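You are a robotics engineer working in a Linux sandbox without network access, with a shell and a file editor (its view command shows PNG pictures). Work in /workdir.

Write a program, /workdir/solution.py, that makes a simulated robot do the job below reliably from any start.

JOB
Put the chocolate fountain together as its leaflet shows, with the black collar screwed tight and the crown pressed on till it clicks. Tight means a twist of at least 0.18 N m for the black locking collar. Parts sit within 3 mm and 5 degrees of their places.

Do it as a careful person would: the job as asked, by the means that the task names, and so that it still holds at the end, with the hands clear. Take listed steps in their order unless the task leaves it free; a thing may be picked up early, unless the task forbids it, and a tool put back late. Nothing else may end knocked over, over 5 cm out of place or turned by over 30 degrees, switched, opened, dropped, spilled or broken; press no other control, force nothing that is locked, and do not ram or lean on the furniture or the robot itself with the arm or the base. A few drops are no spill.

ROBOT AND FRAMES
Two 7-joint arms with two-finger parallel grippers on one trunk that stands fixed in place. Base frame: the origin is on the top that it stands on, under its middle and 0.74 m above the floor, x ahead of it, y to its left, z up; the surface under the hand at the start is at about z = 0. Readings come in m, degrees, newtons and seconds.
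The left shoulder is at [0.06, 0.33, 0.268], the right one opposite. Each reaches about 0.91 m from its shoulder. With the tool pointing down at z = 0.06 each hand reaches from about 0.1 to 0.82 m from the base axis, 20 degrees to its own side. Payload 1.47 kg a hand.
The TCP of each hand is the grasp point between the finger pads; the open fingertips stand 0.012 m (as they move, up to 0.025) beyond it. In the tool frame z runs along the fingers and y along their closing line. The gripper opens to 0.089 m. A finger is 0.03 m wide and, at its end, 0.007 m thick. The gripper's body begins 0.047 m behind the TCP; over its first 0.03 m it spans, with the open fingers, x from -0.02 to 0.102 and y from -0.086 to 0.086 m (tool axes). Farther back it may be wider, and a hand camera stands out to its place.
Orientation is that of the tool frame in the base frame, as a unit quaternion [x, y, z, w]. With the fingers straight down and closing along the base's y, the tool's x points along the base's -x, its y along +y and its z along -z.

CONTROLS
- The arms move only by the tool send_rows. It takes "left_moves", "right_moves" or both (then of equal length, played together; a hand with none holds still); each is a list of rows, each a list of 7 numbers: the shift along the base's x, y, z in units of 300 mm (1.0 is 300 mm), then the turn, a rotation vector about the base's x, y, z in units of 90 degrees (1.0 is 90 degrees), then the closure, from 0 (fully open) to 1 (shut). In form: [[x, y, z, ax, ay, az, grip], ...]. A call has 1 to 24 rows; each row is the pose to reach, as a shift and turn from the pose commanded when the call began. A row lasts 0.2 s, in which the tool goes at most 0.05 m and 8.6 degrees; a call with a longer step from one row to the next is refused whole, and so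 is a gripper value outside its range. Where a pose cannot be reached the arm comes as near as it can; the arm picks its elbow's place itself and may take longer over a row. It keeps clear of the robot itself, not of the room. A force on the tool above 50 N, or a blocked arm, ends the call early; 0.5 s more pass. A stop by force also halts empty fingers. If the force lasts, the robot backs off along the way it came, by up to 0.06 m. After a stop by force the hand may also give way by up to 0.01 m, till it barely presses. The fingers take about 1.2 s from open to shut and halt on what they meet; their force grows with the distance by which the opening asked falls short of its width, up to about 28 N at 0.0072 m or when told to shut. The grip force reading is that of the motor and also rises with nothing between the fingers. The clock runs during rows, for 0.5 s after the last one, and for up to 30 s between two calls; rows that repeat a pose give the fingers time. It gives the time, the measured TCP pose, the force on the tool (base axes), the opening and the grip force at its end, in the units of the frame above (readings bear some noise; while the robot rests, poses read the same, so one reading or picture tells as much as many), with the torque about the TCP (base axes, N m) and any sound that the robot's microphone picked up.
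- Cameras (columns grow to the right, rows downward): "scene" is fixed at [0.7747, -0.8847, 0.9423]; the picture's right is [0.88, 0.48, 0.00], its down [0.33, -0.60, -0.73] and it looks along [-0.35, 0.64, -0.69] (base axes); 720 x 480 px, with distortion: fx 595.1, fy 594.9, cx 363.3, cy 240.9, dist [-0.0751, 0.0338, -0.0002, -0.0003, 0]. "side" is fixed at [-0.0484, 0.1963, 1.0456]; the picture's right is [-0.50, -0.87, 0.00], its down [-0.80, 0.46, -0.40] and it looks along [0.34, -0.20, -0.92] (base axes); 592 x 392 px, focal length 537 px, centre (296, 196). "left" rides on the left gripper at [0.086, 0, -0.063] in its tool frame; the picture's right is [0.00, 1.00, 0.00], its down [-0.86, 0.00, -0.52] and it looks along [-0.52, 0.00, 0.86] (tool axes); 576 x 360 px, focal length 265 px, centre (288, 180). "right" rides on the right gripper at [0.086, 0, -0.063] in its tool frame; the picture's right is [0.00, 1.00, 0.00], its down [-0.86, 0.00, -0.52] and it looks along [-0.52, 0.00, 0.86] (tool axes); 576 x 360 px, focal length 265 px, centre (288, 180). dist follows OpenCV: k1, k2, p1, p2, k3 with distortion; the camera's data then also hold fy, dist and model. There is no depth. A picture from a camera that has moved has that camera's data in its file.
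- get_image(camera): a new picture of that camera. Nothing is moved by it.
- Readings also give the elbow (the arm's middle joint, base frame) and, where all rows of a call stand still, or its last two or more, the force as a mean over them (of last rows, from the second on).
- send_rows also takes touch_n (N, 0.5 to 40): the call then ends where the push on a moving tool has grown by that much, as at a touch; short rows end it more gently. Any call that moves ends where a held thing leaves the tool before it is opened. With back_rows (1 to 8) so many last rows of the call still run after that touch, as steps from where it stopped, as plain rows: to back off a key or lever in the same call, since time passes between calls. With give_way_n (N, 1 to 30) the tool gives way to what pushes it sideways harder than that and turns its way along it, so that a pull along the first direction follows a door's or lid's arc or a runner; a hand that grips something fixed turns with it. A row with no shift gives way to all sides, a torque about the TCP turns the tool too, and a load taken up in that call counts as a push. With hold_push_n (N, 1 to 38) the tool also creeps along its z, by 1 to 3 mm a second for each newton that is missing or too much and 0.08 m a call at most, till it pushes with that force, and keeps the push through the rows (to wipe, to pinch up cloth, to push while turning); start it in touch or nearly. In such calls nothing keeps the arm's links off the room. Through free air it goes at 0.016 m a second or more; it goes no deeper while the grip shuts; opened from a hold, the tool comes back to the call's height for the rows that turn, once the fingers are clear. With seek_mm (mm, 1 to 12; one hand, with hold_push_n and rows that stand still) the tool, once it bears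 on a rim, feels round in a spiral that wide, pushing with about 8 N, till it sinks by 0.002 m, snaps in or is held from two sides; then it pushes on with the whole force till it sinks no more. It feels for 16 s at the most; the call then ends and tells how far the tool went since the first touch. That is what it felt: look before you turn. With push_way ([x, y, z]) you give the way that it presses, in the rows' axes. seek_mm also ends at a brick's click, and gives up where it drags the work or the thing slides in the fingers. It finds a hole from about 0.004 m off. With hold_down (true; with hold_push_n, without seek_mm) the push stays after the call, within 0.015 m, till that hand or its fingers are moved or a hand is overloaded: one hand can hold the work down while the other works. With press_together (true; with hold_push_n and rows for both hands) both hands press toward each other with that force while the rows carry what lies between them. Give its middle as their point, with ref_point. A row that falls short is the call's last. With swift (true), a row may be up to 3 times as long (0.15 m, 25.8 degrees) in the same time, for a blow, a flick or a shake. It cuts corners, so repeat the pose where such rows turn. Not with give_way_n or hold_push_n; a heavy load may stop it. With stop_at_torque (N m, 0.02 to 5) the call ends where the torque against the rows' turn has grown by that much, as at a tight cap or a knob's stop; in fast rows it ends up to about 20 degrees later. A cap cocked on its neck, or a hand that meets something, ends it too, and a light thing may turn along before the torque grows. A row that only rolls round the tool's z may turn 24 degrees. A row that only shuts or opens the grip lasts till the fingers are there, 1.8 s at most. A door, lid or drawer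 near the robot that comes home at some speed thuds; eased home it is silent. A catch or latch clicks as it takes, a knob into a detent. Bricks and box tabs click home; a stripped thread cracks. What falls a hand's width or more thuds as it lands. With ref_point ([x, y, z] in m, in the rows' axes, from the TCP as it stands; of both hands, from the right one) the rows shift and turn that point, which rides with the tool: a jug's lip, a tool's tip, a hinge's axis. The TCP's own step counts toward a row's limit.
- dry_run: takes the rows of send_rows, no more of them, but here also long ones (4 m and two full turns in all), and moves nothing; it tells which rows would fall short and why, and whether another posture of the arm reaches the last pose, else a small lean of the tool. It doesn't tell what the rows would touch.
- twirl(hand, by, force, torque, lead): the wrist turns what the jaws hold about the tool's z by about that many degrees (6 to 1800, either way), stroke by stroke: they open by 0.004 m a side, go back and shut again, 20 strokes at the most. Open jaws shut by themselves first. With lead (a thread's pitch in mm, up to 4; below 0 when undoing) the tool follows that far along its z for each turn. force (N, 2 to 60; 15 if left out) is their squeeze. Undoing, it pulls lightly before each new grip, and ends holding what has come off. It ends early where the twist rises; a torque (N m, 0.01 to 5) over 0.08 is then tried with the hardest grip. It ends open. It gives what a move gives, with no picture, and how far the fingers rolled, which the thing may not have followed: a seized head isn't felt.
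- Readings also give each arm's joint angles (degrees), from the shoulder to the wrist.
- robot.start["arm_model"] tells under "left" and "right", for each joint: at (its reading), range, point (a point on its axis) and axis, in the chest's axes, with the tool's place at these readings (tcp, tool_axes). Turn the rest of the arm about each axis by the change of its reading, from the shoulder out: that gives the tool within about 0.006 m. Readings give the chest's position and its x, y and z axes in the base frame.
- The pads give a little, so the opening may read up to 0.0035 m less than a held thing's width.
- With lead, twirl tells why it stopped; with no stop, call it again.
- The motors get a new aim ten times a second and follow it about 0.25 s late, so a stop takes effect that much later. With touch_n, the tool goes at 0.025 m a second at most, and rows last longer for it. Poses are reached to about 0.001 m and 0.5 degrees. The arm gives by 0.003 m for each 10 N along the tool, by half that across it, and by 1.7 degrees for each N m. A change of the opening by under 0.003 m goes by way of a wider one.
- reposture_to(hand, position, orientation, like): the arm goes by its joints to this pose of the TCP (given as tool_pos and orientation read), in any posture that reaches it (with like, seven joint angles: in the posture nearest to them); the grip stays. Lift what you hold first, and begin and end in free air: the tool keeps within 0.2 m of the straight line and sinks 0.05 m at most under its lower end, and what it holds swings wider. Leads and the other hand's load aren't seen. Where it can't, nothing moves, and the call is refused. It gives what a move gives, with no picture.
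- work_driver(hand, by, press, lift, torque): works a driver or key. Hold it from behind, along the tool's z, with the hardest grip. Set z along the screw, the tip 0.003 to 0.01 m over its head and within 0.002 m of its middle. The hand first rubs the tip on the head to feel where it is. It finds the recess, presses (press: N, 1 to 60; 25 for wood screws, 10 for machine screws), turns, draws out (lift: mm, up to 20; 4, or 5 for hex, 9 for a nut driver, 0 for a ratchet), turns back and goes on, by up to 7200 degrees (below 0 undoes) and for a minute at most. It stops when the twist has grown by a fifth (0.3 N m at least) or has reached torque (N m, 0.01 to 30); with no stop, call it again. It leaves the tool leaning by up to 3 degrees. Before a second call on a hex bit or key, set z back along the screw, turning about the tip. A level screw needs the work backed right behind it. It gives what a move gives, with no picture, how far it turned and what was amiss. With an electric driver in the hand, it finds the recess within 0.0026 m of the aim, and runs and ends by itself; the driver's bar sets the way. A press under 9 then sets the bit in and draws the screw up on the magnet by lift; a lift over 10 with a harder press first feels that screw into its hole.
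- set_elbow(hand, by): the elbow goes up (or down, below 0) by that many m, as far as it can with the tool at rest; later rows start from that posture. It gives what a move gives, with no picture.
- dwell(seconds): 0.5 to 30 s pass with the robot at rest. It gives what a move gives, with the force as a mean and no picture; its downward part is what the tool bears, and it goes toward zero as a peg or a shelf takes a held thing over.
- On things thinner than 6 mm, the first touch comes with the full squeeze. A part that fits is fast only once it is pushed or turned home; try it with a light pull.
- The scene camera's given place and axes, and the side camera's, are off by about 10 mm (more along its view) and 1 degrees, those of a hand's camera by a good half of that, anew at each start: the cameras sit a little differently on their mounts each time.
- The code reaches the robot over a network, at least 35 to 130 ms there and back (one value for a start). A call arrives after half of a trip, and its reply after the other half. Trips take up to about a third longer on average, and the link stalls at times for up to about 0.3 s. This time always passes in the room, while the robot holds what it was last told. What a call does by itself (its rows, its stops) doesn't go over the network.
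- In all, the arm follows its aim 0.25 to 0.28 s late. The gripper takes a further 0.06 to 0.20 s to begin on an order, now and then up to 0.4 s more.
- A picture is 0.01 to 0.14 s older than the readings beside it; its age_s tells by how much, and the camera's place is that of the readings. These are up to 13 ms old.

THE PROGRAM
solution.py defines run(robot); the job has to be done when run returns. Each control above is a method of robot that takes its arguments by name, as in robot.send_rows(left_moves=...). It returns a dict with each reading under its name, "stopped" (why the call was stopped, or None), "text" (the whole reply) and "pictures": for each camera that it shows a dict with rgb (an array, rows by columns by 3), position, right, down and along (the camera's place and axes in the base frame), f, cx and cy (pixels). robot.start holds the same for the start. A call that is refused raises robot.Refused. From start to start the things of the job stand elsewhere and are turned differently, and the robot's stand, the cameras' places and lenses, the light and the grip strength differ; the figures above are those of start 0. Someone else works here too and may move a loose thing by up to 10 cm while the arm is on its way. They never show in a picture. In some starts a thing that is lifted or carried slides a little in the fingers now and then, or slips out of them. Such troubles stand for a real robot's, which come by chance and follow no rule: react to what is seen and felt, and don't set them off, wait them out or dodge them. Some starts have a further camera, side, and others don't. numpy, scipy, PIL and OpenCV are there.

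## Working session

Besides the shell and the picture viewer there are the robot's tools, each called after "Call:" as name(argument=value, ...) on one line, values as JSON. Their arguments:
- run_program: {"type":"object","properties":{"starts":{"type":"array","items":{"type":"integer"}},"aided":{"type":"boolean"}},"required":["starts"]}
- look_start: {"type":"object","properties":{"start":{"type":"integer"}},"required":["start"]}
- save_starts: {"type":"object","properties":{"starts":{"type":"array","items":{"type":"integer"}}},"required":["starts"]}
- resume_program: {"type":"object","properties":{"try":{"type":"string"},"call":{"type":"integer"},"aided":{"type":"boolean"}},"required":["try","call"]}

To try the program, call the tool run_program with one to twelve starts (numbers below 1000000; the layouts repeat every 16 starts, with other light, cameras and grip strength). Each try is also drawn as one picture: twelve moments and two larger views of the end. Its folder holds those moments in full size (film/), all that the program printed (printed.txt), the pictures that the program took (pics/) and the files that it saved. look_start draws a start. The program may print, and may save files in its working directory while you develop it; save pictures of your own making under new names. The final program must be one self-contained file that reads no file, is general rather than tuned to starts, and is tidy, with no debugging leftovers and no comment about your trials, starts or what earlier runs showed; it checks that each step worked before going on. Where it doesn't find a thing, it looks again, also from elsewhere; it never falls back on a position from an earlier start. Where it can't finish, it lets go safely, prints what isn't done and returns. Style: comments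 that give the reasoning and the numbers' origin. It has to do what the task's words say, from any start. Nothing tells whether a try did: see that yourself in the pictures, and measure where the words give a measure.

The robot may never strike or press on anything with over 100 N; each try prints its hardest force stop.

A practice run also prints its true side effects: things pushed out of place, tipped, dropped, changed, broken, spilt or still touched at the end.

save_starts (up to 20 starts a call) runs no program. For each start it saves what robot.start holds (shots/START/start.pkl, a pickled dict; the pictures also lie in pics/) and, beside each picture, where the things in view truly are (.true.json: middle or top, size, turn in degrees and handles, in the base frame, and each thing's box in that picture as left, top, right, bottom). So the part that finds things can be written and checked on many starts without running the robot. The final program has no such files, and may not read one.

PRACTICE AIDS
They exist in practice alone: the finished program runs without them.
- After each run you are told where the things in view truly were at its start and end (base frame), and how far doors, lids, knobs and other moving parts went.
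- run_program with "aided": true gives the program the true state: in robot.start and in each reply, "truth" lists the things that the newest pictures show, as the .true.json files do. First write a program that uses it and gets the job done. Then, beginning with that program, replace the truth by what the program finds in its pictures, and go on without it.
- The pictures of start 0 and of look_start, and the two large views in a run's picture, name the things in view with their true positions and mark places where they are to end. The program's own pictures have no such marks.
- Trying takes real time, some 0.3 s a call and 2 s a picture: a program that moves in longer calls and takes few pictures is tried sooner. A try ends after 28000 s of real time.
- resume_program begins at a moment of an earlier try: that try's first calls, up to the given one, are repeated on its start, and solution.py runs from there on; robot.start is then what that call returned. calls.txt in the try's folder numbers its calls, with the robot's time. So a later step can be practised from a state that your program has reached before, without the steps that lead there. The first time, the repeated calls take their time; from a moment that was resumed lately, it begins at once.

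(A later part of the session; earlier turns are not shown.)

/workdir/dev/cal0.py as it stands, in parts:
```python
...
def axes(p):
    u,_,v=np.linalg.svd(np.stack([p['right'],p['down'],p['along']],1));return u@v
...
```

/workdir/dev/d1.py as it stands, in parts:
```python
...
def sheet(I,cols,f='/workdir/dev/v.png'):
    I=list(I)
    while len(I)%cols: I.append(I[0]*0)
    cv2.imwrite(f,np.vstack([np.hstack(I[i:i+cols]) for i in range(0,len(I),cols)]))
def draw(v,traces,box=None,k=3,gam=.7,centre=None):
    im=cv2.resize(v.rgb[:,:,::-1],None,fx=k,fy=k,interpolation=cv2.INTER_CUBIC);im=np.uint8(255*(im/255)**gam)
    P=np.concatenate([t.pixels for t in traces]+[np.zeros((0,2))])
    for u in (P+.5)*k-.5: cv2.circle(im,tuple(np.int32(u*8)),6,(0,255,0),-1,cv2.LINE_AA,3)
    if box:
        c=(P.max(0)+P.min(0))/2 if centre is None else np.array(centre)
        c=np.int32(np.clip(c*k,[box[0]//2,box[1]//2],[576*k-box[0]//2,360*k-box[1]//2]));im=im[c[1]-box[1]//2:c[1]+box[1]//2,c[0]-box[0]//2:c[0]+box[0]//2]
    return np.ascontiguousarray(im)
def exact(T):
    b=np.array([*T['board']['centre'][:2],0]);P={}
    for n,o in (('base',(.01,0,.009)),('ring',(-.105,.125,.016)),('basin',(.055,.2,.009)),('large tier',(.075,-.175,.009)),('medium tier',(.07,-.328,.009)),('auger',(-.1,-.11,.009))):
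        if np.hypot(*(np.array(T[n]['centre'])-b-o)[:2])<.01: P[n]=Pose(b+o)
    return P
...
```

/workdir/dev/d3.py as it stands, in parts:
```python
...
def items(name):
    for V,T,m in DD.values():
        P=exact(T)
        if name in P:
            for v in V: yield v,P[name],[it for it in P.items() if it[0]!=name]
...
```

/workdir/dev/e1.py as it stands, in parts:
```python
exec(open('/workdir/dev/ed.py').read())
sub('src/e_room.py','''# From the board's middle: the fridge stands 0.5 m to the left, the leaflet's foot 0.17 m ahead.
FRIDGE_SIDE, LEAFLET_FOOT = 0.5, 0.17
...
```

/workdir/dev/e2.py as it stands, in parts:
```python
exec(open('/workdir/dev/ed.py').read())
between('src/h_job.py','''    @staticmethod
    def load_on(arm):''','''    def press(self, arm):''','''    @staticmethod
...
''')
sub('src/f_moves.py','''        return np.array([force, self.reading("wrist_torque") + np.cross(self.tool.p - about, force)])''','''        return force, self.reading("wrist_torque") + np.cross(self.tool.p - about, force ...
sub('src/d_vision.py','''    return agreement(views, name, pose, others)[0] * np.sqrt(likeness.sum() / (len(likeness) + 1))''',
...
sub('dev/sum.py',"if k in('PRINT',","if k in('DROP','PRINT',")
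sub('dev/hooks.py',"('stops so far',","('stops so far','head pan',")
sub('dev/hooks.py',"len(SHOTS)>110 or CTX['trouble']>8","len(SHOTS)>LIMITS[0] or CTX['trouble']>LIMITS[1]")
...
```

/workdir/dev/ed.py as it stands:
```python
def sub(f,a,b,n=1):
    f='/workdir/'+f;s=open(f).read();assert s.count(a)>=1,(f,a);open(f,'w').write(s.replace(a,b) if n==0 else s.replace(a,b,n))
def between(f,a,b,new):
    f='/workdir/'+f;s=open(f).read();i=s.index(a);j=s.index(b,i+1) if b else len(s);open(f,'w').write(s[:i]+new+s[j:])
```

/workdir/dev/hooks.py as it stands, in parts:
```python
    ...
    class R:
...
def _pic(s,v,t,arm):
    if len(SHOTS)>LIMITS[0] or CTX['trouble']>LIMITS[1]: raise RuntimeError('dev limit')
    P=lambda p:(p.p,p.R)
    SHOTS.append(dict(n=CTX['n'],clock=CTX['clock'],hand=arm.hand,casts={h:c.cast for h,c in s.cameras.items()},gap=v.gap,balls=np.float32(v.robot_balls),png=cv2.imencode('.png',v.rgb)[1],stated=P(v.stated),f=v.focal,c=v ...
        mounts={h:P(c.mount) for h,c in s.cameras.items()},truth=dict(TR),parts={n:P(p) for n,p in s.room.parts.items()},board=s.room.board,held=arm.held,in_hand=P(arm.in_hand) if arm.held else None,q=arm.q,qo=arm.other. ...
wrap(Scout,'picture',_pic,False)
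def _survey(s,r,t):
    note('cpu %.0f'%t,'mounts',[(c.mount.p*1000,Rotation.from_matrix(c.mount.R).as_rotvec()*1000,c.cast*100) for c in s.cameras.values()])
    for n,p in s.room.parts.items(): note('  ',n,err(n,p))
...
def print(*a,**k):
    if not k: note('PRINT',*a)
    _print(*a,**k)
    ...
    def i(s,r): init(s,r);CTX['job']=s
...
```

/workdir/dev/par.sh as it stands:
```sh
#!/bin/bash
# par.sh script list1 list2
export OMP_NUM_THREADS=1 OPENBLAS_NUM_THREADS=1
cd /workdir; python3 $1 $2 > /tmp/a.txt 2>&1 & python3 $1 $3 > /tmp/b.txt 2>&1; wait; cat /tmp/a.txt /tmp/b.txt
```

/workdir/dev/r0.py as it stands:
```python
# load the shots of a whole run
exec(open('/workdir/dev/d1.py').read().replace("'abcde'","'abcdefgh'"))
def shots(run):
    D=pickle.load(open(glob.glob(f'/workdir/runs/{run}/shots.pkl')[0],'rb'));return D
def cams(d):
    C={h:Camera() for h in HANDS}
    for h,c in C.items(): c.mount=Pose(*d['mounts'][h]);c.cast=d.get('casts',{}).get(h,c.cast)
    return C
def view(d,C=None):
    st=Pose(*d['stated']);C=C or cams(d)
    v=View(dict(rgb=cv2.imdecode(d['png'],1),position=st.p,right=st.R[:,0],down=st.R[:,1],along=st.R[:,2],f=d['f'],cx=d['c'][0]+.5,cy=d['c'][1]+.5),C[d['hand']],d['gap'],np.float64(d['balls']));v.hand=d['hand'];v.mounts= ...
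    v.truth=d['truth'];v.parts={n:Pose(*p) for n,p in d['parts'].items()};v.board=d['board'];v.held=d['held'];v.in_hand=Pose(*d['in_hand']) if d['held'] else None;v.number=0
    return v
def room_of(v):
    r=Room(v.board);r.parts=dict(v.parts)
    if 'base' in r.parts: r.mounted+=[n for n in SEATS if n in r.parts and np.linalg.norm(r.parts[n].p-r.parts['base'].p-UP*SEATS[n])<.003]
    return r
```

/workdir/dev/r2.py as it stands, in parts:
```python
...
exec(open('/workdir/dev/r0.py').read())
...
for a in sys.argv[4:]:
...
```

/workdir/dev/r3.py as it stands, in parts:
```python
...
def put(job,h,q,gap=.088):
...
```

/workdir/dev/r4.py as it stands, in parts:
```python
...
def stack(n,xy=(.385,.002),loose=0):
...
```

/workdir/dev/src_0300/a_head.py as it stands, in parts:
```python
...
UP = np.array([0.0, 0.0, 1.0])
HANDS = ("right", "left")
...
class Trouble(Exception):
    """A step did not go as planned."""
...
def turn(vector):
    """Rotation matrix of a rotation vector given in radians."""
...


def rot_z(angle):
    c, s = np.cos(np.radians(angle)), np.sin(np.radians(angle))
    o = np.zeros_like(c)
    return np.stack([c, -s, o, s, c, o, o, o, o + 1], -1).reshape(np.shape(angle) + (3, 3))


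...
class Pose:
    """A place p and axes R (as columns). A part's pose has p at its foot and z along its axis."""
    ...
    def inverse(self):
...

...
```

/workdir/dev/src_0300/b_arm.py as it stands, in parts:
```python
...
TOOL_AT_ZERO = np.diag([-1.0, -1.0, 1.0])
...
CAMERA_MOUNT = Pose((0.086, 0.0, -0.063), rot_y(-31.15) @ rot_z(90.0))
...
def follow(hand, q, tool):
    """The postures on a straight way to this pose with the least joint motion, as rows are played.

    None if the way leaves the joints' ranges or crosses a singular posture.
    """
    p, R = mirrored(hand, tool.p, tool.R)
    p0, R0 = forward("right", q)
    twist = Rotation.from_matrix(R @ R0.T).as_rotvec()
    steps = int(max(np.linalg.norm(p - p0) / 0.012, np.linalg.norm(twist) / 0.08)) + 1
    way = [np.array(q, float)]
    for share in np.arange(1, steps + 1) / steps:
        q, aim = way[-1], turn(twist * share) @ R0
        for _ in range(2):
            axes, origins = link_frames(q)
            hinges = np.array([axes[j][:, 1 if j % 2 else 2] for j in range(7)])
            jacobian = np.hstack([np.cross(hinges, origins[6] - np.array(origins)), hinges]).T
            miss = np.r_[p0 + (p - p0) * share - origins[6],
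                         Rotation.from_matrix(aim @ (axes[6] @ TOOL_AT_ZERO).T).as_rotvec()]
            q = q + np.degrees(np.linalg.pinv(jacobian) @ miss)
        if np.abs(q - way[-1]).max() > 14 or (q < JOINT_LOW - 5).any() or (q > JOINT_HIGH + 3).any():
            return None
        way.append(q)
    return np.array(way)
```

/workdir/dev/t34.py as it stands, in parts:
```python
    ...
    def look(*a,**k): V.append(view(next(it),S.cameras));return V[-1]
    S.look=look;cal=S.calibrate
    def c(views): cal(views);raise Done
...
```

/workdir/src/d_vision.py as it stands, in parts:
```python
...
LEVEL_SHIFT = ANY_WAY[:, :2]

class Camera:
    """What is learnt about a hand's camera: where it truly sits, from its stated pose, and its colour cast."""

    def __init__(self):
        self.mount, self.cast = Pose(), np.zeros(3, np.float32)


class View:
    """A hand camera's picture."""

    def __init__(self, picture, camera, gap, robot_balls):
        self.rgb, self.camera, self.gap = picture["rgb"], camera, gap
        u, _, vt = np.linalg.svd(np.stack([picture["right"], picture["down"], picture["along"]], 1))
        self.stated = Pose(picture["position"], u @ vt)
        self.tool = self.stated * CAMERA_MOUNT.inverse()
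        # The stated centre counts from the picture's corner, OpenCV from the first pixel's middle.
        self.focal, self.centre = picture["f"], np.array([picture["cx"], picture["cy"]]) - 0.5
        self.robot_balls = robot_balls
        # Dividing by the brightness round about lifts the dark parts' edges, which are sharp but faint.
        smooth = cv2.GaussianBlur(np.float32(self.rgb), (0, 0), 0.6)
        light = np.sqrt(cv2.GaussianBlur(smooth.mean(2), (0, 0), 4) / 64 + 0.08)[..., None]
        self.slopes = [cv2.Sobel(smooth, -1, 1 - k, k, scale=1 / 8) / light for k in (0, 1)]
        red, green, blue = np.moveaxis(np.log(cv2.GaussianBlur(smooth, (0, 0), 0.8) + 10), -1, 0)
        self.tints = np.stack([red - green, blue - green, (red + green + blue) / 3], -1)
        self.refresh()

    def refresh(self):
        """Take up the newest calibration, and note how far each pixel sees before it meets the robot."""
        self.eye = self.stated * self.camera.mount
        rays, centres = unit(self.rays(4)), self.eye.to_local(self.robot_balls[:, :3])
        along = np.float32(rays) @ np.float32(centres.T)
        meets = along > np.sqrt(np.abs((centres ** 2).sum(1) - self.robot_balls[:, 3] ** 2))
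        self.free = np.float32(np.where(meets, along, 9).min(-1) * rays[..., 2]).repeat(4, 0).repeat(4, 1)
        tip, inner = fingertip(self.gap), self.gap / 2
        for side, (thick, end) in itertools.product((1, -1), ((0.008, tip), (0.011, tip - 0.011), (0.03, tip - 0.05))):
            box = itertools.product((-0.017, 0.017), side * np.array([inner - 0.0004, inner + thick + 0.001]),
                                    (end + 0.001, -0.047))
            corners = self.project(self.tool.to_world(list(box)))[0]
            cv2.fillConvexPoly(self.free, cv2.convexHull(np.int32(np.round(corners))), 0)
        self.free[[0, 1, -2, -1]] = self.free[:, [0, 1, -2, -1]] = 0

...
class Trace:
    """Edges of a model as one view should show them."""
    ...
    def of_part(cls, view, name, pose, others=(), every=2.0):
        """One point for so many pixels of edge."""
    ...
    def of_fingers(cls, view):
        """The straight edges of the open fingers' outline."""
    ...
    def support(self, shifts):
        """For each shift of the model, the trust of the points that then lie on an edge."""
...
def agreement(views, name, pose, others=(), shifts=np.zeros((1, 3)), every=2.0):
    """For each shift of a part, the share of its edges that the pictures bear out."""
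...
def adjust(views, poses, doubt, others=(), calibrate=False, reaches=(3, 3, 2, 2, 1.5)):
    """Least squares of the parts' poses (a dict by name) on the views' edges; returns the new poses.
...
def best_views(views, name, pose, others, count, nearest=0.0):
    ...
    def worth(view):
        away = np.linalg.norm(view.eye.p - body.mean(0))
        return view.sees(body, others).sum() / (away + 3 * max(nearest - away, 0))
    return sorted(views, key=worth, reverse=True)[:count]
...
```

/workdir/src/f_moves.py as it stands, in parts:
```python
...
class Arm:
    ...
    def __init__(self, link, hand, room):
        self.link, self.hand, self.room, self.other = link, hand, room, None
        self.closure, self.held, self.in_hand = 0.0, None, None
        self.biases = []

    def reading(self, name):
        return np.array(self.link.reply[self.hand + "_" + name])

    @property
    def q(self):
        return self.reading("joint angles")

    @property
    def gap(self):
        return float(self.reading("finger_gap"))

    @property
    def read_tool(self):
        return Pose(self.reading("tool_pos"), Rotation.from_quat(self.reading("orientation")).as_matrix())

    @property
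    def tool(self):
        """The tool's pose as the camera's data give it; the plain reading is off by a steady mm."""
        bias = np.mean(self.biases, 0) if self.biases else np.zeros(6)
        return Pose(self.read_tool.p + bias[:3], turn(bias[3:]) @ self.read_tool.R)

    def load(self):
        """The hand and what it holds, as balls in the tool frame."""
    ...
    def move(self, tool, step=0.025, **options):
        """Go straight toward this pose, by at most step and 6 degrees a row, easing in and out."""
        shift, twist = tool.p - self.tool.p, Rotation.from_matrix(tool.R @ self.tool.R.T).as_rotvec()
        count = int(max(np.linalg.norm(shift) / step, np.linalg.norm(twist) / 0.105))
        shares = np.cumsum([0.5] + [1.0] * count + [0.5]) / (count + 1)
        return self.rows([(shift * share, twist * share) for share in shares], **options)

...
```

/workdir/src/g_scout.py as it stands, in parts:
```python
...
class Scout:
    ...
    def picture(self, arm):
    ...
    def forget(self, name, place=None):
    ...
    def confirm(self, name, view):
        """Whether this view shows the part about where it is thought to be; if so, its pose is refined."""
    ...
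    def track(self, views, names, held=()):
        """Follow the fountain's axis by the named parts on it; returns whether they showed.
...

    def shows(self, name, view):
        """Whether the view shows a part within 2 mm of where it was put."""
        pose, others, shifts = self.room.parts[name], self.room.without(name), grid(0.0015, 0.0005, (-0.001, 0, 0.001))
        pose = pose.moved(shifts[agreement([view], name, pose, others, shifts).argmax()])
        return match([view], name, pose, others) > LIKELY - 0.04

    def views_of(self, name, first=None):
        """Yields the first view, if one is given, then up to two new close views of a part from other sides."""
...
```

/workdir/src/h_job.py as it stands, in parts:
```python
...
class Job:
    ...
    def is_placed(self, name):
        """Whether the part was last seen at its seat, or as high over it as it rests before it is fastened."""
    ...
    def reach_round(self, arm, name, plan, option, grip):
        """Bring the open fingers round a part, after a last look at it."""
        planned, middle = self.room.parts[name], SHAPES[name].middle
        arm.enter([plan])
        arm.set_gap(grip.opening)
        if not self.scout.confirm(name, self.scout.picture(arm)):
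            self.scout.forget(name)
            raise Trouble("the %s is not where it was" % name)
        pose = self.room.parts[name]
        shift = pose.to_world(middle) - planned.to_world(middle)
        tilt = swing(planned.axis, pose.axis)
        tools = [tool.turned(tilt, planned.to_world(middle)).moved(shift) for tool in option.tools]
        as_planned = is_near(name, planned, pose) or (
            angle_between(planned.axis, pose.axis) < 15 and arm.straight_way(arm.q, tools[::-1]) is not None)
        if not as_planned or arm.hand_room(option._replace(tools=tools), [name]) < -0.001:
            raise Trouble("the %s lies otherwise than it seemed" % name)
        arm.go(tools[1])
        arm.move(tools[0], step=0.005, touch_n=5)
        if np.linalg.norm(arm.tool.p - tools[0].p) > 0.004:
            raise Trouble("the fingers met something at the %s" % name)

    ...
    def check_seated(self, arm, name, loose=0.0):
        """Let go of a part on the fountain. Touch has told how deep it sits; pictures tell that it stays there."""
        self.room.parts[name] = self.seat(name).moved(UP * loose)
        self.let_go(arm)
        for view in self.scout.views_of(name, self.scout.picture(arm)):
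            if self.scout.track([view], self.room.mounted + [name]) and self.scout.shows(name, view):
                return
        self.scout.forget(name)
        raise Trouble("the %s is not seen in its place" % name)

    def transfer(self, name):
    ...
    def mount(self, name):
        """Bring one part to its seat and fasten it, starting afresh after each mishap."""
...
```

```bash
cd /workdir; ls runs/030_start80/pics | head -5; for s in 80 74 73 71; do f=$(ls runs/030_start$s/pics/*left*.json | grep -v true | head -1); echo $f; cat $f | tr -d ' \n' | cut -c1-500; echo; done; python3 - <<'EOF'
import glob,json
for d in sorted(glob.glob('/workdir/runs/0[23]*')):
    o=[]
    for h in ('left','right'):
        f=[x for x in sorted(glob.glob(d+'/pics/*%s*.json'%h)) if 'true' not in x]
        if f: j=json.load(open(f[0]));o.append((h[0],j.get('f'),j.get('cx'),j.get('cy'),j.get('dist')))
    if any(x[4] or x[2]!=288 for x in o) or d[-2:] in('80','74','73','71','72'): print(d[-12:],o)
EOF
```

```text
000_left.json
000_left.png
000_right.json
000_right.png
000_scene.json
runs/030_start80/pics/000_left.json
{"position":[0.2901,0.126,0.4291],"right":[-0.0009,1.0,0.0004],"down":[0.8552,0.0006,0.5183],"along":[0.5183,0.0008,-0.8552],"f":264.7,"cx":288.0,"cy":180.0,"age_s":0.036}

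runs/030_start74/pics/000_left.json
{"position":[0.2978,0.0922,0.3654],"right":[0.0,1.0,0.0004],"down":[0.8568,-0.0003,0.5156],"along":[0.5156,0.0003,-0.8568],"f":264.7,"cx":288.0,"cy":180.0,"age_s":0.028}

runs/030_start73/pics/000_left.json
{"position":[0.3334,0.2016,0.3659],"right":[-0.0011,1.0,-0.0023],"down":[0.8543,0.0022,0.5197],"along":[0.5197,-0.0014,-0.8543],"f":264.7,"cx":288.0,"cy":180.0,"age_s":0.052}

runs/030_start71/pics/000_left.json
{"position":[0.2857,0.1235,0.4067],"right":[0.0015,1.0,-0.0003],"down":[0.8559,-0.0011,0.5171],"along":[0.5171,-0.001,-0.8559],"f":264.7,"cx":288.0,"cy":180.0,"age_s":0.131}

/030_start71 [('l', 264.7, 288.0, 180.0, None), ('r', 264.7, 288.0, 180.0, None)]
/030_start72 [('l', 264.7, 288.0, 180.0, None), ('r', 264.7, 288.0, 180.0, None)]
/030_start73 [('l', 264.7, 288.0, 180.0, None), ('r', 264.7, 288.0, 180.0, None)]
/030_start74 [('l', 264.7, 288.0, 180.0, None), ('r', 264.7, 288.0, 180.0, None)]
/030_start80 [('l', 264.7, 288.0, 180.0, None), ('r', 264.7, 288.0, 180.0, None)]
```

```bash
cd /workdir; python3 dev/r2.py 030_start80 2 1 9:base 10:base 11:base 29:base,basin; python3 - <<'EOF'
exec(open('/workdir/dev/r0.py').read())
D=shots('030_start80');I=[]
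for k in (9,10,11,6):
    v=view(D[k],cams(D[12]));P=view(D[12]).parts
    tr=[Trace.of_part(v,n,P[n],[it for it in P.items() if it[0]!=n],every=5) for n in P]+[Trace.of_fingers(v)]
    I.append(draw(v,tr,k=1,gam=.8)[::-1,::-1])
sheet(I,2)
EOF
```

```text
(no output)
```

View /workdir/dev/v.png

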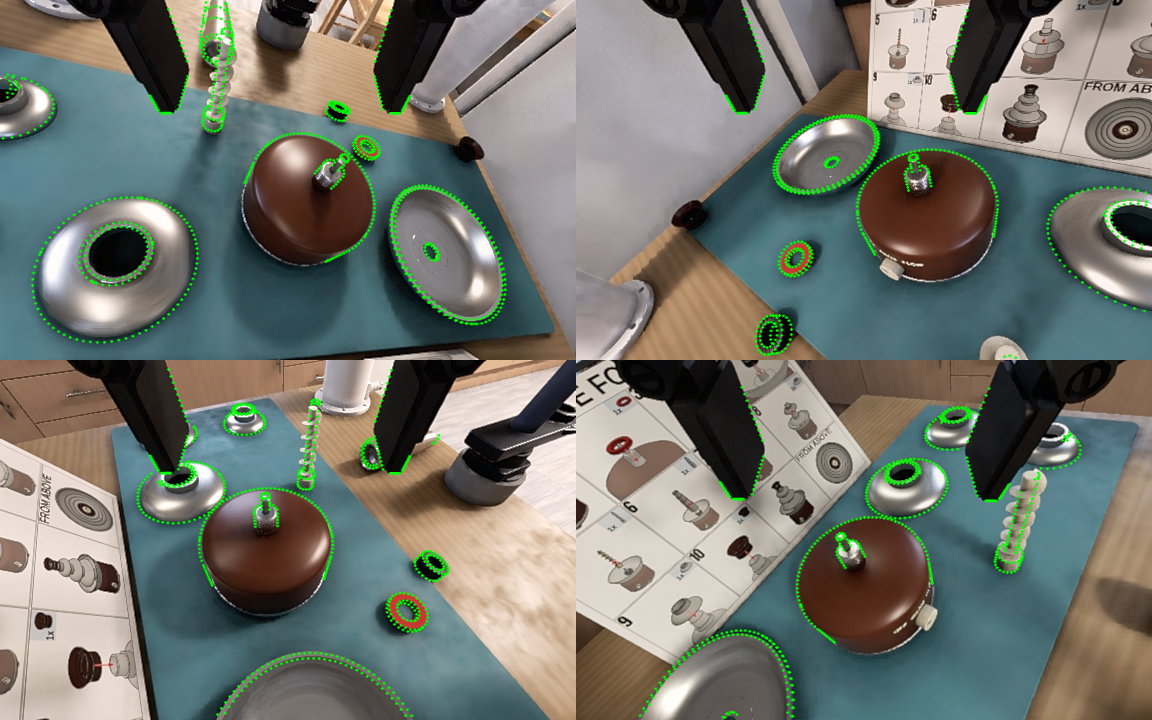

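Call:
save_starts(starts=[73,74,80,71,58,22])

```text
shots/73: start.pkl, pics/000_scene.true.json, pics/000_right.true.json, pics/000_left.true.json, pics/000_side.true.json
shots/74: start.pkl, pics/000_scene.true.json, pics/000_right.true.json, pics/000_left.true.json, pics/000_side.true.json
shots/80: start.pkl, pics/000_scene.true.json, pics/000_right.true.json, pics/000_left.true.json, pics/000_side.true.json
shots/71: start.pkl, pics/000_scene.true.json, pics/000_right.true.json, pics/000_left.true.json, pics/000_side.true.json
shots/58: start.pkl, pics/000_scene.true.json, pics/000_right.true.json, pics/000_left.true.json, pics/000_side.true.json
shots/22: start.pkl, pics/000_scene.true.json, pics/000_right.true.json, pics/000_left.true.json, pics/000_side.true.json
```

```bash
cd /workdir; cat > dev/t35.py <<'EOF'
# fit each camera on the world alone (true poses), with several focal lengths; then see how the fingers fit
exec(open('/workdir/dev/r3.py').read())
for run in sys.argv[1:]:
    D=shots(run);T=D[11]['truth'];P=exact(T);P['base']=Pose([*(np.array(T['base']['centre'][:2])+[.005,0]),.009]);P.pop('auger',None)
    for h in HANDS:
        for scale in (.96,.98,1,1.02):
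            best=None
            for dz in (0,-.007):
                C=cams(D[12]);C[h].mount*=Pose((0,0,dz));V=[view(d,C) for d in D[:12] if d['hand']==h]
                for v in V: v.focal*=scale;v.refresh()
                of=Trace.of_fingers.__func__
                Trace.of_fingers=classmethod(lambda c,v:c(v,np.zeros((0,3)),np.zeros((0,3)),np.zeros(0)))
                Q=adjust(V,P,LEVEL_SHIFT/4,calibrate=True,reaches=(8,6,4,3,2,2,2));Trace.of_fingers=classmethod(of)
                a=np.mean([agreement(V,n,Q[n],[i for i in Q.items() if i[0]!=n])[0] for n in Q])
                if not best or a>best[0]: best=(a,C[h].mount.p*1000,Rotation.from_matrix(C[h].mount.R).as_rotvec()*1000,np.mean([Trace.of_fingers(v).support(np.zeros((1,3)))[0]/80 for v in V]))
            print(run,h,scale,'world %.3f'%best[0],best[1].round(1),best[2].round(1),'fing %.2f'%best[3],flush=True)
EOF
timeout 570 dev/par.sh dev/t35.py "030_start80 030_start71" "030_start74 030_start73"
```

```text
030_start80 right 0.96 world 0.723 [-1.8  7.9  7.9] [ -0.2   8.  -10.3] fing 0.28
030_start80 right 0.98 world 0.754 [-0.5  6.7  4. ] [-5.1  3.3 -7. ] fing 0.28
030_start80 right 1 world 0.757 [-0.2  6.2 -2.2] [-7.3  2.4 -6.9] fing 0.87
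030_start80 right 1.02 world 0.754 [-0.3  5.9 -9.3] [-8.7  2.7 -6.9] fing 0.37
030_start80 left 0.96 world 0.765 [-3.5 -4.5 -9.8] [6.7 1.6 0.8] fing 0.82
030_start80 left 0.98 world 0.767 [ -3.2  -5.1 -16.6] [4.5 1.1 0.2] fing 0.28
030_start80 left 1 world 0.746 [ -3.9  -4.7 -23.3] [ 4.9  3.2 -0.2] fing 0.17
030_start80 left 1.02 world 0.734 [ -4.1  -4.9 -30.1] [ 4.   3.7 -1. ] fing 0.15
030_start71 right 0.96 world 0.743 [ 0.1  7.5 13.4] [ 6.2 -2.4 -4.4] fing 0.18
030_start71 right 0.98 world 0.763 [0.  7.2 8.7] [ 4.5 -2.2 -1.8] fing 0.29
030_start71 right 1 world 0.758 [0.6 6.9 2.3] [ 2.9 -3.2 -1.6] fing 0.87
030_start71 right 1.02 world 0.756 [ 0.8  6.8 -4.4] [ 2.6 -3.4 -1.3] fing 0.40
030_start71 left 0.96 world 0.752 [-0.4  0.8  8.4] [ 4.2  7.3 -4.3] fing 0.17
030_start71 left 0.98 world 0.782 [0.8 0.1 2. ] [ 1.6  3.8 -5. ] fing 0.34
030_start71 left 1 world 0.794 [ 1.2 -0.4 -4.7] [ 0.2  3.3 -5.4] fing 0.89
030_start71 left 1.02 world 0.766 [  1.8  -1.2 -11.2] [-2.4  1.9 -6.1] fing 0.35
030_start74 right 0.96 world 0.716 [ 0.9 -4.2  8.6] [-10.7   2.1  10.4] fing 0.22
030_start74 right 0.98 world 0.749 [ 1.8 -3.1  3.7] [-7.2 -0.7 11.1] fing 0.30
030_start74 right 1 world 0.752 [ 2.5 -3.5 -2.6] [-8.2 -1.5 10.6] fing 0.86
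030_start74 right 1.02 world 0.743 [ 2.4 -3.1 -8.9] [-6.  -0.3 10.1] fing 0.48
030_start74 left 0.96 world 0.750 [-1.3  6.8 -6.7] [10.5 -2.6  0. ] fing 0.48
030_start74 left 0.98 world 0.765 [ -2.1   5.8 -13.5] [ 6.4 -0.2 -0.8] fing 0.55
030_start74 left 1 world 0.761 [ -2.2   5.1 -20.4] [ 3.7  0.  -0.6] fing 0.23
030_start74 left 1.02 world 0.747 [ -2.9   4.4 -27.1] [ 0.9  2.  -0. ] fing 0.25
030_start73 right 0.96 world 0.739 [-0.7  1.5  3.2] [-5.3 11.3 -0.7] fing 0.25
030_start73 right 0.98 world 0.772 [ 0.5  2.7 -1.9] [-1.7  8.1  0.1] fing 0.27
030_start73 right 1 world 0.775 [ 0.7  2.3 -8.6] [-2.6  8.8 -0.1] fing 0.88
030_start73 right 1.02 world 0.761 [  0.3   2.3 -15.1] [-2.1 10.7 -0.7] fing 0.40
030_start73 left 0.96 world 0.769 [ 6.1 -1.8 -6.6] [5.9 6.9 1.6] fing 0.52
030_start73 left 0.98 world 0.797 [  5.3  -2.5 -13.2] [2.7 9.6 0.5] fing 0.61
030_start73 left 1 world 0.799 [  5.2  -3.  -19.9] [0.5 9.6 0.4] fing 0.25
030_start73 left 1.02 world 0.790 [  5.   -3.5 -26.4] [-1.4  9.7  0.3] fing 0.20
```

```bash
cd /workdir; python3 - <<'EOF'
exec(open('/workdir/dev/r0.py').read())
np.set_printoptions(precision=1,suppress=True)
for f in sorted(glob.glob('shots/*/start.pkl'),key=lambda f:int(f.split('/')[1])):
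    s=pickle.load(open(f,'rb'));o=[]
    for h in HANDS:
        p=s['pictures'][h];t=Pose(s[h+'_tool_pos'],Rotation.from_quat(s[h+'_orientation']).as_matrix())
        c=Pose(p['position'],np.stack([p['right'],p['down'],p['along']],1));d=(t*CAMERA_MOUNT).inverse()*c
        o.append('%s %s %s f %.1f'%(h[0],d.p*1000,Rotation.from_matrix(d.R).as_rotvec()*1000,p['f']))
    print(f.split('/')[1],*o)
s=pickle.load(open('shots/80/start.pkl','rb'));print(s.keys());print(s['text'][:3000])
EOF
```

```text
0 r [-0.1  0.1 -0. ] [ 0.5  0.1 -1.5] f 264.7 l [ 0.3 -1.   0.5] [ 0.2  0.4 -1.7] f 264.7
1 r [-0.4 -0.9 -0.5] [ 1.5  0.8 -0.7] f 264.7 l [-0.1 -0.1  1.5] [1.1 0.1 0.1] f 264.7
2 r [ 0.5 -0.4  0. ] [-0.6 -0.2 -0.2] f 264.7 l [-1.  -0.9  0.7] [-0.6 -0.3 -0.4] f 264.7
3 r [-0.4 -0.2 -0.1] [-1.3  0.4  0.7] f 264.7 l [ 0.5 -0.5  0.4] [-1.3  0.8  0.7] f 264.7
4 r [-0.3 -0.  -0.4] [ 1.6  0.9 -1.2] f 264.7 l [ 0.8 -0.4  1. ] [ 1.4  0.9 -1.4] f 264.7
5 r [-0.8  0.1 -0.5] [0.4 0.2 0.7] f 264.7 l [ 0.5 -0.2  0.8] [0.5 0.3 0.2] f 264.7
6 r [0.3 0.5 0.2] [-0.2 -1.1 -0.2] f 264.7 l [-0.1 -1.2  0.6] [-1.1 -0.4 -0.2] f 264.7
7 r [ 0.3 -0.2 -0.5] [ 0.1 -0.  -0.2] f 264.7 l [-0.4 -0.6  0.9] [-0.  -0.2 -0.3] f 264.7
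8 r [-0.1 -0.4 -0.8] [-1.  -1.2  0.3] f 264.7 l [-0.5  0.1  1.6] [-0.5 -0.1  0.4] f 264.7
9 r [ 0.2  0.1 -0.2] [-0.5 -0.4 -0.3] f 264.7 l [-0.3 -0.9  0.4] [-0.5 -0.1 -0.2] f 264.7
10 r [-0.5 -0.1 -0.3] [-1.  -1.6 -0.1] f 264.7 l [ 0.6 -0.5  1.2] [-0.7 -1.   0. ] f 264.7
11 r [-0.7  0.2 -0.1] [-0.3  0.5  0.6] f 264.7 l [ 0.9 -0.5  1. ] [0.3 0.4 0.8] f 264.7
12 r [-0.7 -0.  -0.1] [-1.4  0.4 -0.7] f 264.7 l [ 0.8 -0.7  0.9] [-0.8  0.4 -0.4] f 264.7
13 r [-0.4  0.1  0.2] [ 0.6 -2.9  1.6] f 264.7 l [ 0.4 -0.6  0.4] [ 0.6 -2.8  1.9] f 264.7
14 r [-0.4 -0.1 -0.5] [-0.2 -0.1 -0.6] f 264.7 l [ 0.  -0.5  0.8] [ 0.2  0.6 -0.5] f 264.7
15 r [-0.6 -0.3 -0.2] [0.2 0.  1.7] f 264.7 l [ 0.4 -0.3  1.6] [1.2 0.1 1.4] f 264.7
22 r [ 0.1  0.6 -0.2] [-0.3  0.7 -1.3] f 264.7 l [ 0.2 -1.2  0.3] [-0.   1.  -2.5] f 264.7
58 r [0.4 0.3 0.2] [ 0.6 -0.4 -0.8] f 264.7 l [-0.5 -1.   0.5] [-0.7 -0.5  0.5] f 264.7
71 r [ 0.5 -0.8 -0.5] [-0.4 -0.8  1.3] f 264.7 l [-0.4 -0.3  1. ] [ 0.2 -1.   1.1] f 264.7
73 r [-0.6  0.3 -0.3] [ 0.1 -0.2 -1.1] f 264.7 l [ 0.7 -0.9  6.2] [ 1.1  0.3 -1.1] f 264.7
74 r [ 0.4 -0.2 -0.4] [1.3 0.5 0. ] f 264.7 l [-0.4 -0.6  7.2] [1.9 0.3 0.3] f 264.7
80 r [-0.2 -0.5 -0.5] [-1.5  0.3 -1.2] f 264.7 l [-0.3  0.1 10.6] [-1.2  0.8 -0.6] f 264.7
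dict_keys(['stopped', 'text', 'clock', 'left_tool_pos', 'left_orientation', 'left_wrist_force', 'left_wrist_torque', 'left_finger_gap', 'left_grasp_force', 'left_joint angles', 'left_elbow', 'right_tool_pos', 'right_orientation', 'right_wrist_force', 'right_wrist_torque', 'right_finger_gap', 'right_grasp_force', 'right_joint angles', 'right_elbow', 'chest position', 'chest axes', 'pictures', 'arm_model'])
clock: 0.0
left_tool_pos: [0.3705, 0.1263, 0.3751]
left_orientation: [0.0, 1.0, 0.0, 0.0]
left_wrist_force: [0.7, 0.3, 0.3]
left_wrist_torque: [0.0, 0.0, 0.02]
left_finger_gap: 0.0889
left_grasp_force: 0.0
left_joint angles: [60.4, -21.7, -21.2, 112.6, -7.7, 87.8, -139.1]
left_elbow: [0.0432, 0.3944, 0.5575]
right_tool_pos: [0.3591, -0.1561, 0.3638]
right_orientation: [0.0, 1.0, 0.0, 0.0]
right_wrist_force: [0.2, 0.1, -0.1]
right_wrist_torque: [0.01, 0.01, 0.01]
right_finger_gap: 0.089
right_grasp_force: 0.0
right_joint angles: [64.7, -28.7, -25.4, 118.5, -11.9, 87.8, -137.5]
right_elbow: [0.0376, -0.4274, 0.5507]
chest position: [0.0, 0.0002, 0.2681]
chest axes: [[1.0, 0.0, 0.0], [0.0, 1.0, 0.0], [0.0, 0.0, 1.0]]
```

```bash
cd /workdir; python3 - <<'EOF'
exec(open('/workdir/dev/r0.py').read())
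np.set_printoptions(precision=2,suppress=True,linewidth=200)
for f in sorted(glob.glob('runs/015_*/views.pkl'))[:10]:
    D=pickle.load(open(f,'rb'))
    for h in HANDS:
        A=[];b=[];rr=[]
        for d in D:
            if d['hand']!=h: continue
            p=d['pic'];u,_,vt=np.linalg.svd(np.stack([p['right'],p['down'],p['along']],1));c=Pose(p['position'],u@vt);t=c*CAMERA_MOUNT.inverse();r=Pose(*d['read'])
            A.append(np.hstack([np.eye(3),c.R]));b.append((t.p-r.p)*1000);rr.append(Rotation.from_matrix(t.R@r.R.T).as_rotvec()*1000)
        A,b=np.vstack(A),np.concatenate(b);o=[]
        for cols in ([0,1,2],[0,1,2,5],[0,1,2,3,4,5]):
            x=np.linalg.lstsq(A[:,cols],b,rcond=None)[0];o.append('%s rms %.2f'%(x,np.std(A[:,cols]@x-b)))
        print(f.split('/')[1][-7:],h[0],len(b)//3,*o,'rot sd',np.std(rr,0))
EOF
grep -n "\.tool\b" src/d_vision.py src/g_scout.py | cut -c1-170
```

```text
_start0 r 6 [ 0.43 -0.19  0.14] rms 0.14 [ 0.42 -0.21 -0.1  -0.27] rms 0.11 [ 0.41 -0.26 -0.09  0.1  -0.02 -0.26] rms 0.10 rot sd [0.6  0.33 0.62]
_start0 l 6 [-0.6   0.26 -0.89] rms 0.38 [-0.6   0.24 -1.08 -0.22] rms 0.38 [-0.57  0.22 -1.06  0.08 -0.03 -0.2 ] rms 0.38 rot sd [1.55 3.88 1.02]
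_start1 r 6 [-0.72 -0.29  0.15] rms 0.24 [-0.74 -0.33 -0.26 -0.46] rms 0.20 [-0.63 -0.39  0.08  0.07 -0.24 -0.18] rms 0.19 rot sd [1.01 1.14 0.85]
_start1 l 6 [ 0.79  0.04 -1.35] rms 0.15 [ 0.79  0.02 -1.55 -0.23] rms 0.14 [ 0.81  0.03 -1.48  0.01 -0.05 -0.17] rms 0.14 rot sd [1.14 0.95 1.72]
start10 r 6 [ 0.04 -0.66  0.39] rms 0.23 [ 0.03 -0.7  -0.   -0.46] rms 0.19 [ 0.23 -0.75  0.58  0.01 -0.41  0.05] rms 0.15 rot sd [0.89 0.68 0.81]
start10 l 6 [ 0.47  0.57 -0.96] rms 0.20 [ 0.47  0.56 -1.18 -0.25] rms 0.19 [ 0.47  0.66 -0.99 -0.17 -0.09 -0.08] rms 0.17 rot sd [0.7  0.58 0.97]
start11 r 6 [ 0.18 -0.46  0.43] rms 0.31 [ 0.14 -0.51 -0.03 -0.52] rms 0.28 [ 0.22 -0.53  0.27  0.12 -0.19 -0.26] rms 0.27 rot sd [1.62 2.48 0.77]
start11 l 6 [-0.01  0.91 -1.13] rms 0.19 [-0.01  0.9  -1.26 -0.15] rms 0.18 [ 0.09  0.93 -0.96  0.08 -0.22  0.1 ] rms 0.16 rot sd [1.21 0.83 1.71]
_start2 r 6 [-0.14  0.47  0.16] rms 0.23 [-0.18  0.41 -0.34 -0.57] rms 0.17 [-0.22  0.41 -0.47 -0.02  0.08 -0.69] rms 0.17 rot sd [1.17 0.91 0.76]
_start2 l 6 [-0.27 -0.73 -1.12] rms 0.15 [-0.26 -0.75 -1.33 -0.24] rms 0.13 [-0.22 -0.75 -1.23  0.06 -0.08 -0.16] rms 0.12 rot sd [0.87 0.26 0.9 ]
_start3 r 6 [ 0.08 -0.33  0.23] rms 0.34 [ 0.05 -0.41 -0.6  -0.94] rms 0.21 [-0.   -0.33 -0.82 -0.12  0.17 -1.14] rms 0.19 rot sd [0.64 1.65 1.16]
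_start3 l 6 [ 0.44  0.56 -0.77] rms 0.23 [ 0.44  0.54 -1.11 -0.39] rms 0.20 [ 0.48  0.57 -0.96 -0.02 -0.09 -0.27] rms 0.20 rot sd [1.34 1.51 1.24]
_start4 r 6 [ 0.23 -0.35  0.29] rms 0.23 [ 0.22 -0.38 -0.09 -0.43] rms 0.19 [ 0.21 -0.54  0.05  0.32 -0.12 -0.32] rms 0.09 rot sd [0.81 0.59 1.09]
_start4 l 6 [-0.02  0.71 -0.81] rms 0.27 [-0.01  0.68 -1.18 -0.43] rms 0.24 [ 0.2   0.77 -0.52  0.15 -0.48  0.14] rms 0.16 rot sd [1.11 0.6  0.94]
_start5 r 6 [-0.19 -0.49  0.22] rms 0.20 [-0.19 -0.51  0.05 -0.19] rms 0.19 [-0.14 -0.54  0.22  0.04 -0.12 -0.05] rms 0.19 rot sd [0.99 1.75 1.18]
_start5 l 6 [ 0.43  0.54 -1.04] rms 0.20 [ 0.44  0.51 -1.44 -0.47] rms 0.15 [ 0.47  0.44 -1.49  0.16 -0.   -0.51] rms 0.12 rot sd [1.09 0.42 1.  ]
_start6 r 6 [0.37 0.32 0.35] rms 0.19 [ 0.39  0.29  0.09 -0.3 ] rms 0.17 [ 0.48  0.25  0.37  0.   -0.23 -0.07] rms 0.15 rot sd [0.88 1.19 0.8 ]
_start6 l 6 [-0.65 -0.41 -0.9 ] rms 0.25 [-0.62 -0.45 -1.47 -0.67] rms 0.16 [-0.58 -0.41 -1.3  -0.01 -0.12 -0.52] rms 0.16 rot sd [0.67 1.89 0.86]
_start7 r 6 [-0.52  0.31  0.16] rms 0.19 [-0.52  0.31  0.13 -0.04] rms 0.19 [-0.66  0.27 -0.19  0.15  0.21 -0.33] rms 0.17 rot sd [1.04 0.78 1.13]
_start7 l 6 [ 0.15 -0.62 -1.17] rms 0.22 [ 0.16 -0.64 -1.51 -0.4 ] rms 0.19 [ 0.24 -0.69 -1.4   0.21 -0.12 -0.3 ] rms 0.14 rot sd [0.54 0.64 0.81]
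src/d_vision.py:37:        self.tool = self.stated * CAMERA_MOUNT.inverse()
src/d_vision.py:60:            corners = self.project(self.tool.to_world(list(box)))[0]
src/d_vision.py:133:        return cls(view, view.tool.to_world(points), np.array(tangents) @ view.tool.R.T, np.ones(len(points)))
src/g_scout.py:58:        arm.biases.append(np.r_[view.tool.p - arm.read_tool.p,
src/g_scout.py:59:                                Rotation.from_matrix(view.tool.R @ arm.read_tool.R.T).as_rotvec()])
src/g_scout.py:235:        tool, doubt = views[0].tool, ANY_WAY / 3
```

```bash
cd /workdir; cat > /tmp/e.py <<'EOF'
exec(open('/workdir/dev/ed.py').read())
D,E,F,G,H='src/d_vision.py','src/e_room.py','src/f_moves.py','src/g_scout.py','src/h_job.py'
between(D,'class Camera:','class View:','''class Camera:
    """What is learnt about a hand's camera: its stated place on the tool, its true pose from there, its colour cast."""

    def __init__(self):
        self.place, self.mount, self.cast = CAMERA_MOUNT, Pose(), np.zeros(3, np.float32)
        self.offsets = []

    def compare(self, stated, read_tool):
        """Compare a stated pose with the tool's reading; returns that reading's bias, as a shift and a turn.

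        The bias is some 1 mm and steady in base axes. The stated place may lie 1 cm along the view from
        the usual one, which turns with the hand; so views from several sides tell the two apart.
        """
        tool = stated * CAMERA_MOUNT.inverse()
        self.offsets.append((stated.axis, tool.p - read_tool.p, twist_between(read_tool.R, tool.R)))
        sights, shifts, twists = np.swapaxes(self.offsets, 0, 1)
        priors = np.diag([0.25, 0.25, 0.25, 0.025])  # the noise of 0.25 mm over those sizes
        rows = np.vstack([np.c_[np.eye(3), sight] for sight in sights] + [priors])
        *bias, ahead = np.linalg.lstsq(rows, np.r_[shifts.ravel(), np.zeros(4)], rcond=None)[0]
        self.place = CAMERA_MOUNT * Pose(UP * ahead)
        return np.r_[bias, twists.mean(0)]


''')
sub(D,'''        self.tool = self.stated * CAMERA_MOUNT.inverse()
''','')
sub(D,'''    def refresh(self):
''','''    @property
    def tool(self):
        return self.stated * self.camera.place.inverse()

    def refresh(self):
''')
sub('src/a_head.py','''def rot_z(angle):''','''def twist_between(one, other):
    """The rotation vector, in radians, that turns one set of axes into the other."""
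    return Rotation.from_matrix(other @ one.T).as_rotvec()


def rot_z(angle):''')
sub('src/b_arm.py','Rotation.from_matrix(R @ R0.T).as_rotvec()','twist_between(R0, R)')
sub('src/b_arm.py','''            miss = np.r_[p0 + (p - p0) * share - origins[6],
                         Rotation.from_matrix(aim @ (axes[6] @ TOOL_AT_ZERO).T).as_rotvec()]
''','''            miss = np.r_[p0 + (p - p0) * share - origins[6], twist_between(axes[6] @ TOOL_AT_ZERO, aim)]
''')
sub(F,'Rotation.from_matrix(tool.R @ self.tool.R.T).as_rotvec()','twist_between(self.tool.R, tool.R)')
sub(F,'''        self.biases = []
''','''        self.bias = np.zeros(6)
''')
sub(F,'''        bias = np.mean(self.biases, 0) if self.biases else np.zeros(6)
        return Pose(self.read_tool.p + bias[:3], turn(bias[3:]) @ self.read_tool.R)
''','''        return Pose(self.read_tool.p + self.bias[:3], turn(self.bias[3:]) @ self.read_tool.R)
''')
between(G,'        arm.biases.append','        return view','''        arm.bias = view.camera.compare(view.stated, arm.read_tool)
''')
sub(G,'''    def shows(self, name, view):
        """Whether the view shows a part within 2 mm of where it was put."""
''','''    def shows(self, name, view):
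        """Whether the view shows the fountain, and a part within 2 mm of where it was put on it."""
        if not self.track([view], self.room.mounted + [name]):
            return False
''')
sub(H,'''        for view in self.scout.views_of(name, self.scout.picture(arm)):
            if self.scout.track([view], self.room.mounted + [name]) and self.scout.shows(name, view):
                return
        self.scout.forget(name)
        raise Trouble("the %s is not seen in its place" % name)
''','''        if not any(self.scout.shows(name, view) for view in self.scout.views_of(name, self.scout.picture(arm))):
            self.scout.forget(name)
            raise Trouble("the %s is not seen in its place" % name)
''')
sub(H,'''        if not self.scout.confirm(name, self.scout.picture(arm)):
''','''        view = self.scout.picture(arm)
        if not (self.is_placed(name) and self.scout.shows(name, view) or self.scout.confirm(name, view)):
''')
sub('dev/hooks.py',"mounts={h:P(c.mount)","places={h:P(c.place) for h,c in s.cameras.items()},mounts={h:P(c.mount)")
sub('dev/hooks.py',"c.cast*100) for c in s.cameras.values()])","c.cast*100) for c in s.cameras.values()],'ahead',[round((CAMERA_MOUNT.inverse()*c.place).p[2]*1000,1) for c in s.cameras.values()],'bias',[a.bias*1000 for a in s.arms.values()])")
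sub('dev/r0.py',"c.cast=d.get('casts',{}).get(h,c.cast)","c.cast=d.get('casts',{}).get(h,c.cast);c.place=Pose(*d['places'][h]) if 'places' in d else c.place")
sub('dev/t34.py',"    S.look=look","    S.cameras['left'].place=CAMERA_MOUNT*Pose(UP*{73:.0052,74:.0062,80:.0096}.get(key,0));S.look=look")
EOF
python3 /tmp/e.py; dev/mk.sh abcdefgh; python3 dev/lint.py | grep -v ^word; python3 dev/t34.py k 73 74 80 71
cat > solution.py <<'EOF'
def run(robot):
    print(robot.start["text"])
EOF
grep -h "carried" runs/030_*/log.txt | awk '{print $5, $NF}' | tr -d ']' | sort -n | awk '{k=int($1);if(!(k in m)||$2<m[k])m[k]=$2}END{for(k in m)print k,m[k]}'
```

```text
unused def run 1937
undefined set()
73 r z  -9.0 ( -9.0) dxy 0.0 base 0.73 basin 0.78 fing 0.89 | l z -18.9 (-13.7) dxy 0.7 base 0.76 basin 0.81 fing 0.88 | err 1.3 11s
74 r z  -2.9 ( -3.1) dxy 0.3 base 0.71 basin 0.82 fing 0.87 | l z -19.6 (-13.2) dxy 0.6 base 0.72 basin 0.84 fing 0.87 | err 1.3 13s
80 r z  -3.2 ( -3.3) dxy 0.5 base 0.73 basin 0.80 fing 0.89 | l z -23.4 (-14.2) dxy 1.2 base 0.74 basin 0.83 fing 0.91 | err 0.8 12s
71 r z   1.7 (  1.7) dxy 0.0 base 0.73 basin 0.81 fing 0.89 | l z  -4.2 ( -4.2) dxy 0.0 base 0.75 basin 0.83 fing 0.91 | err 1.3 12s
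4 
5 -2.8
6 -2.6
22 
23 -0.6
34 
35 
36 
40 
41 -1.7
42 -0.1
45 -1.3
46 -1.9
50 
51 -0.5
52 
53 
```

Call:
resume_program(try="030_start77", call=213)

```text
start 77: the program ran to its end; ended at 505 s after 0 calls; force stops 0; side effects: none; picture: runs/032_start77/film.png
truly, at the start (base frame, m): red sealing ring middle [0.27, 0.127, 0.019], turned -90.0 degrees; steel chocolate basin middle [0.43, 0.202, 0.026], turned -90.0 degrees; cream auger middle [0.275, -0.108, 0.073], turned -90.0 degrees; stepped steel tower middle [0.066, -0.183, 0.022], turned 96.0 degrees; large steel tier middle [0.45, -0.173, 0.025], turned -90.0 degrees; medium steel tier middle [0.445, -0.326, 0.024], turned -90.0 degrees; small steel tier middle [0.234, -0.319, 0.023], turned 167.0 degrees; black locking collar middle [0.245, 0.23, 0.017], turned -49.0 degrees; brown crown cup middle [0.239, 0.369, 0.021], turned 2.0 degrees; chocolate fountain base middle [0.38, 0.002, 0.069], turned -90.0 degrees; chocolate fountain leaflet middle [0.644, 0.002, 0.133], turned -90.0 degrees; teal fountain board middle [0.375, 0.002, 0.011], turned -90.0 degrees
truly, at the end (base frame, m): red sealing ring middle [0.384, 0.002, 0.087], turned -108.0 degrees; steel chocolate basin middle [0.385, 0.002, 0.106], turned -109.0 degrees; cream auger middle [0.385, 0.002, 0.173], turned -75.0 degrees; stepped steel tower middle [0.079, -0.224, 0.022], turned -99.0 degrees; large steel tier middle [0.45, -0.173, 0.025], turned -90.0 degrees; medium steel tier middle [0.445, -0.326, 0.024], turned -90.0 degrees; small steel tier middle [0.234, -0.319, 0.023], turned 167.0 degrees; black locking collar middle [0.385, 0.002, 0.1], turned -17.0 degrees; brown crown cup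 middle [0.239, 0.369, 0.021], turned 2.0 degrees; teal fountain board middle [0.375, 0.002, 0.011], turned -90.0 degrees; chocolate fountain base middle [0.38, 0.002, 0.069], turned -93.0 degrees
clock: 504.9
left_tool_pos: [0.031, -0.2121, 0.0397]
left_orientation: [-0.019, 0.979, -0.131, 0.157]
left_wrist_force: [0.2, -0.7, 0.2]
left_wrist_torque: [0.0, 0.0, -0.01]
left_finger_gap: 0.0525
left_grasp_force: 0.1
left_joint angles: [107.7, 25.8, -11.2, 121.2, -37.4, 25.8, -46.8]
left_elbow: [0.0193, 0.1603, 0.5091]
left hand out of reach, approached as far as the arm can: row 6 (row 6: the arm would meet the robot's body; short by 0.006 m and 0.0 degrees)
right_tool_pos: [0.4034, -0.4887, 0.6998]
right_orientation: [0.695, -0.632, 0.327, -0.103]
right_wrist_force: [0.3, 0.0, -0.4]
right_wrist_torque: [-0.02, 0.0, -0.01]
right_finger_gap: 0.0508
right_grasp_force: 0.1
right_joint angles: [-24.8, -20.3, 0.0, 70.5, 0.0, 89.7, 59.8]
right_elbow: [0.0121, -0.3067, 0.5602]
left joints allow a turn about the tool's z of: [140.0, 0.0]
chest position: [0.0, 0.0, 0.2679]
chest axes: [[1.0, 0.0, 0.0], [0.0, 1.0, 0.0], [0.0, 0.0, 1.0]]
```

Call:
resume_program(try="030_start77", call=214)

```text
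start 77: the program ran to its end; ended at 507 s after 0 calls; force stops 0; side effects: none; picture: runs/033_start77/film.png
truly, at the start (base frame, m): red sealing ring middle [0.27, 0.127, 0.019], turned -90.0 degrees; steel chocolate basin middle [0.43, 0.202, 0.026], turned -90.0 degrees; cream auger middle [0.275, -0.108, 0.073], turned -90.0 degrees; stepped steel tower middle [0.066, -0.183, 0.022], turned 96.0 degrees; large steel tier middle [0.45, -0.173, 0.025], turned -90.0 degrees; medium steel tier middle [0.445, -0.326, 0.024], turned -90.0 degrees; small steel tier middle [0.234, -0.319, 0.023], turned 167.0 degrees; black locking collar middle [0.245, 0.23, 0.017], turned -49.0 degrees; brown crown cup middle [0.239, 0.369, 0.021], turned 2.0 degrees; chocolate fountain base middle [0.38, 0.002, 0.069], turned -90.0 degrees; chocolate fountain leaflet middle [0.644, 0.002, 0.133], turned -90.0 degrees; teal fountain board middle [0.375, 0.002, 0.011], turned -90.0 degrees
truly, at the end (base frame, m): steel chocolate basin middle [0.385, 0.002, 0.106], turned -109.0 degrees; cream auger middle [0.385, 0.002, 0.173], turned -75.0 degrees; stepped steel tower middle [0.079, -0.222, 0.022], turned -102.0 degrees; large steel tier middle [0.45, -0.173, 0.025], turned -90.0 degrees; medium steel tier middle [0.445, -0.326, 0.024], turned -90.0 degrees; small steel tier middle [0.234, -0.319, 0.023], turned 167.0 degrees; black locking collar middle [0.385, 0.002, 0.1], turned -17.0 degrees; brown crown cup middle [0.239, 0.369, 0.021], turned 2.0 degrees; teal fountain board middle [0.375, 0.002, 0.011], turned -90.0 degrees; chocolate fountain base middle [0.38, 0.002, 0.069], turned -93.0 degrees
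clock: 506.9
left_tool_pos: [0.0157, -0.2007, 0.0858]
left_orientation: [-0.019, 0.979, -0.131, 0.157]
left_wrist_force: [0.2, -0.7, 0.2]
left_wrist_torque: [0.0, 0.0, -0.01]
left_finger_gap: 0.0525
left_grasp_force: 0.1
left_joint angles: [108.1, 18.3, -8.7, 123.0, -35.2, 32.2, -48.7]
left_elbow: [0.0263, 0.1923, 0.5301]
right_tool_pos: [0.4034, -0.4887, 0.6998]
right_orientation: [0.695, -0.632, 0.327, -0.103]
right_wrist_force: [0.3, 0.0, -0.4]
right_wrist_torque: [-0.02, 0.0, -0.01]
right_finger_gap: 0.0508
right_grasp_force: 0.1
right_joint angles: [-24.8, -20.3, 0.0, 70.5, 0.0, 89.7, 59.8]
right_elbow: [0.0121, -0.3067, 0.5602]
left joints allow a turn about the tool's z of: [130.0, -90.0]
chest position: [0.0, 0.0, 0.2679]
chest axes: [[1.0, 0.0, 0.0], [0.0, 1.0, 0.0], [0.0, 0.0, 1.0]]
```

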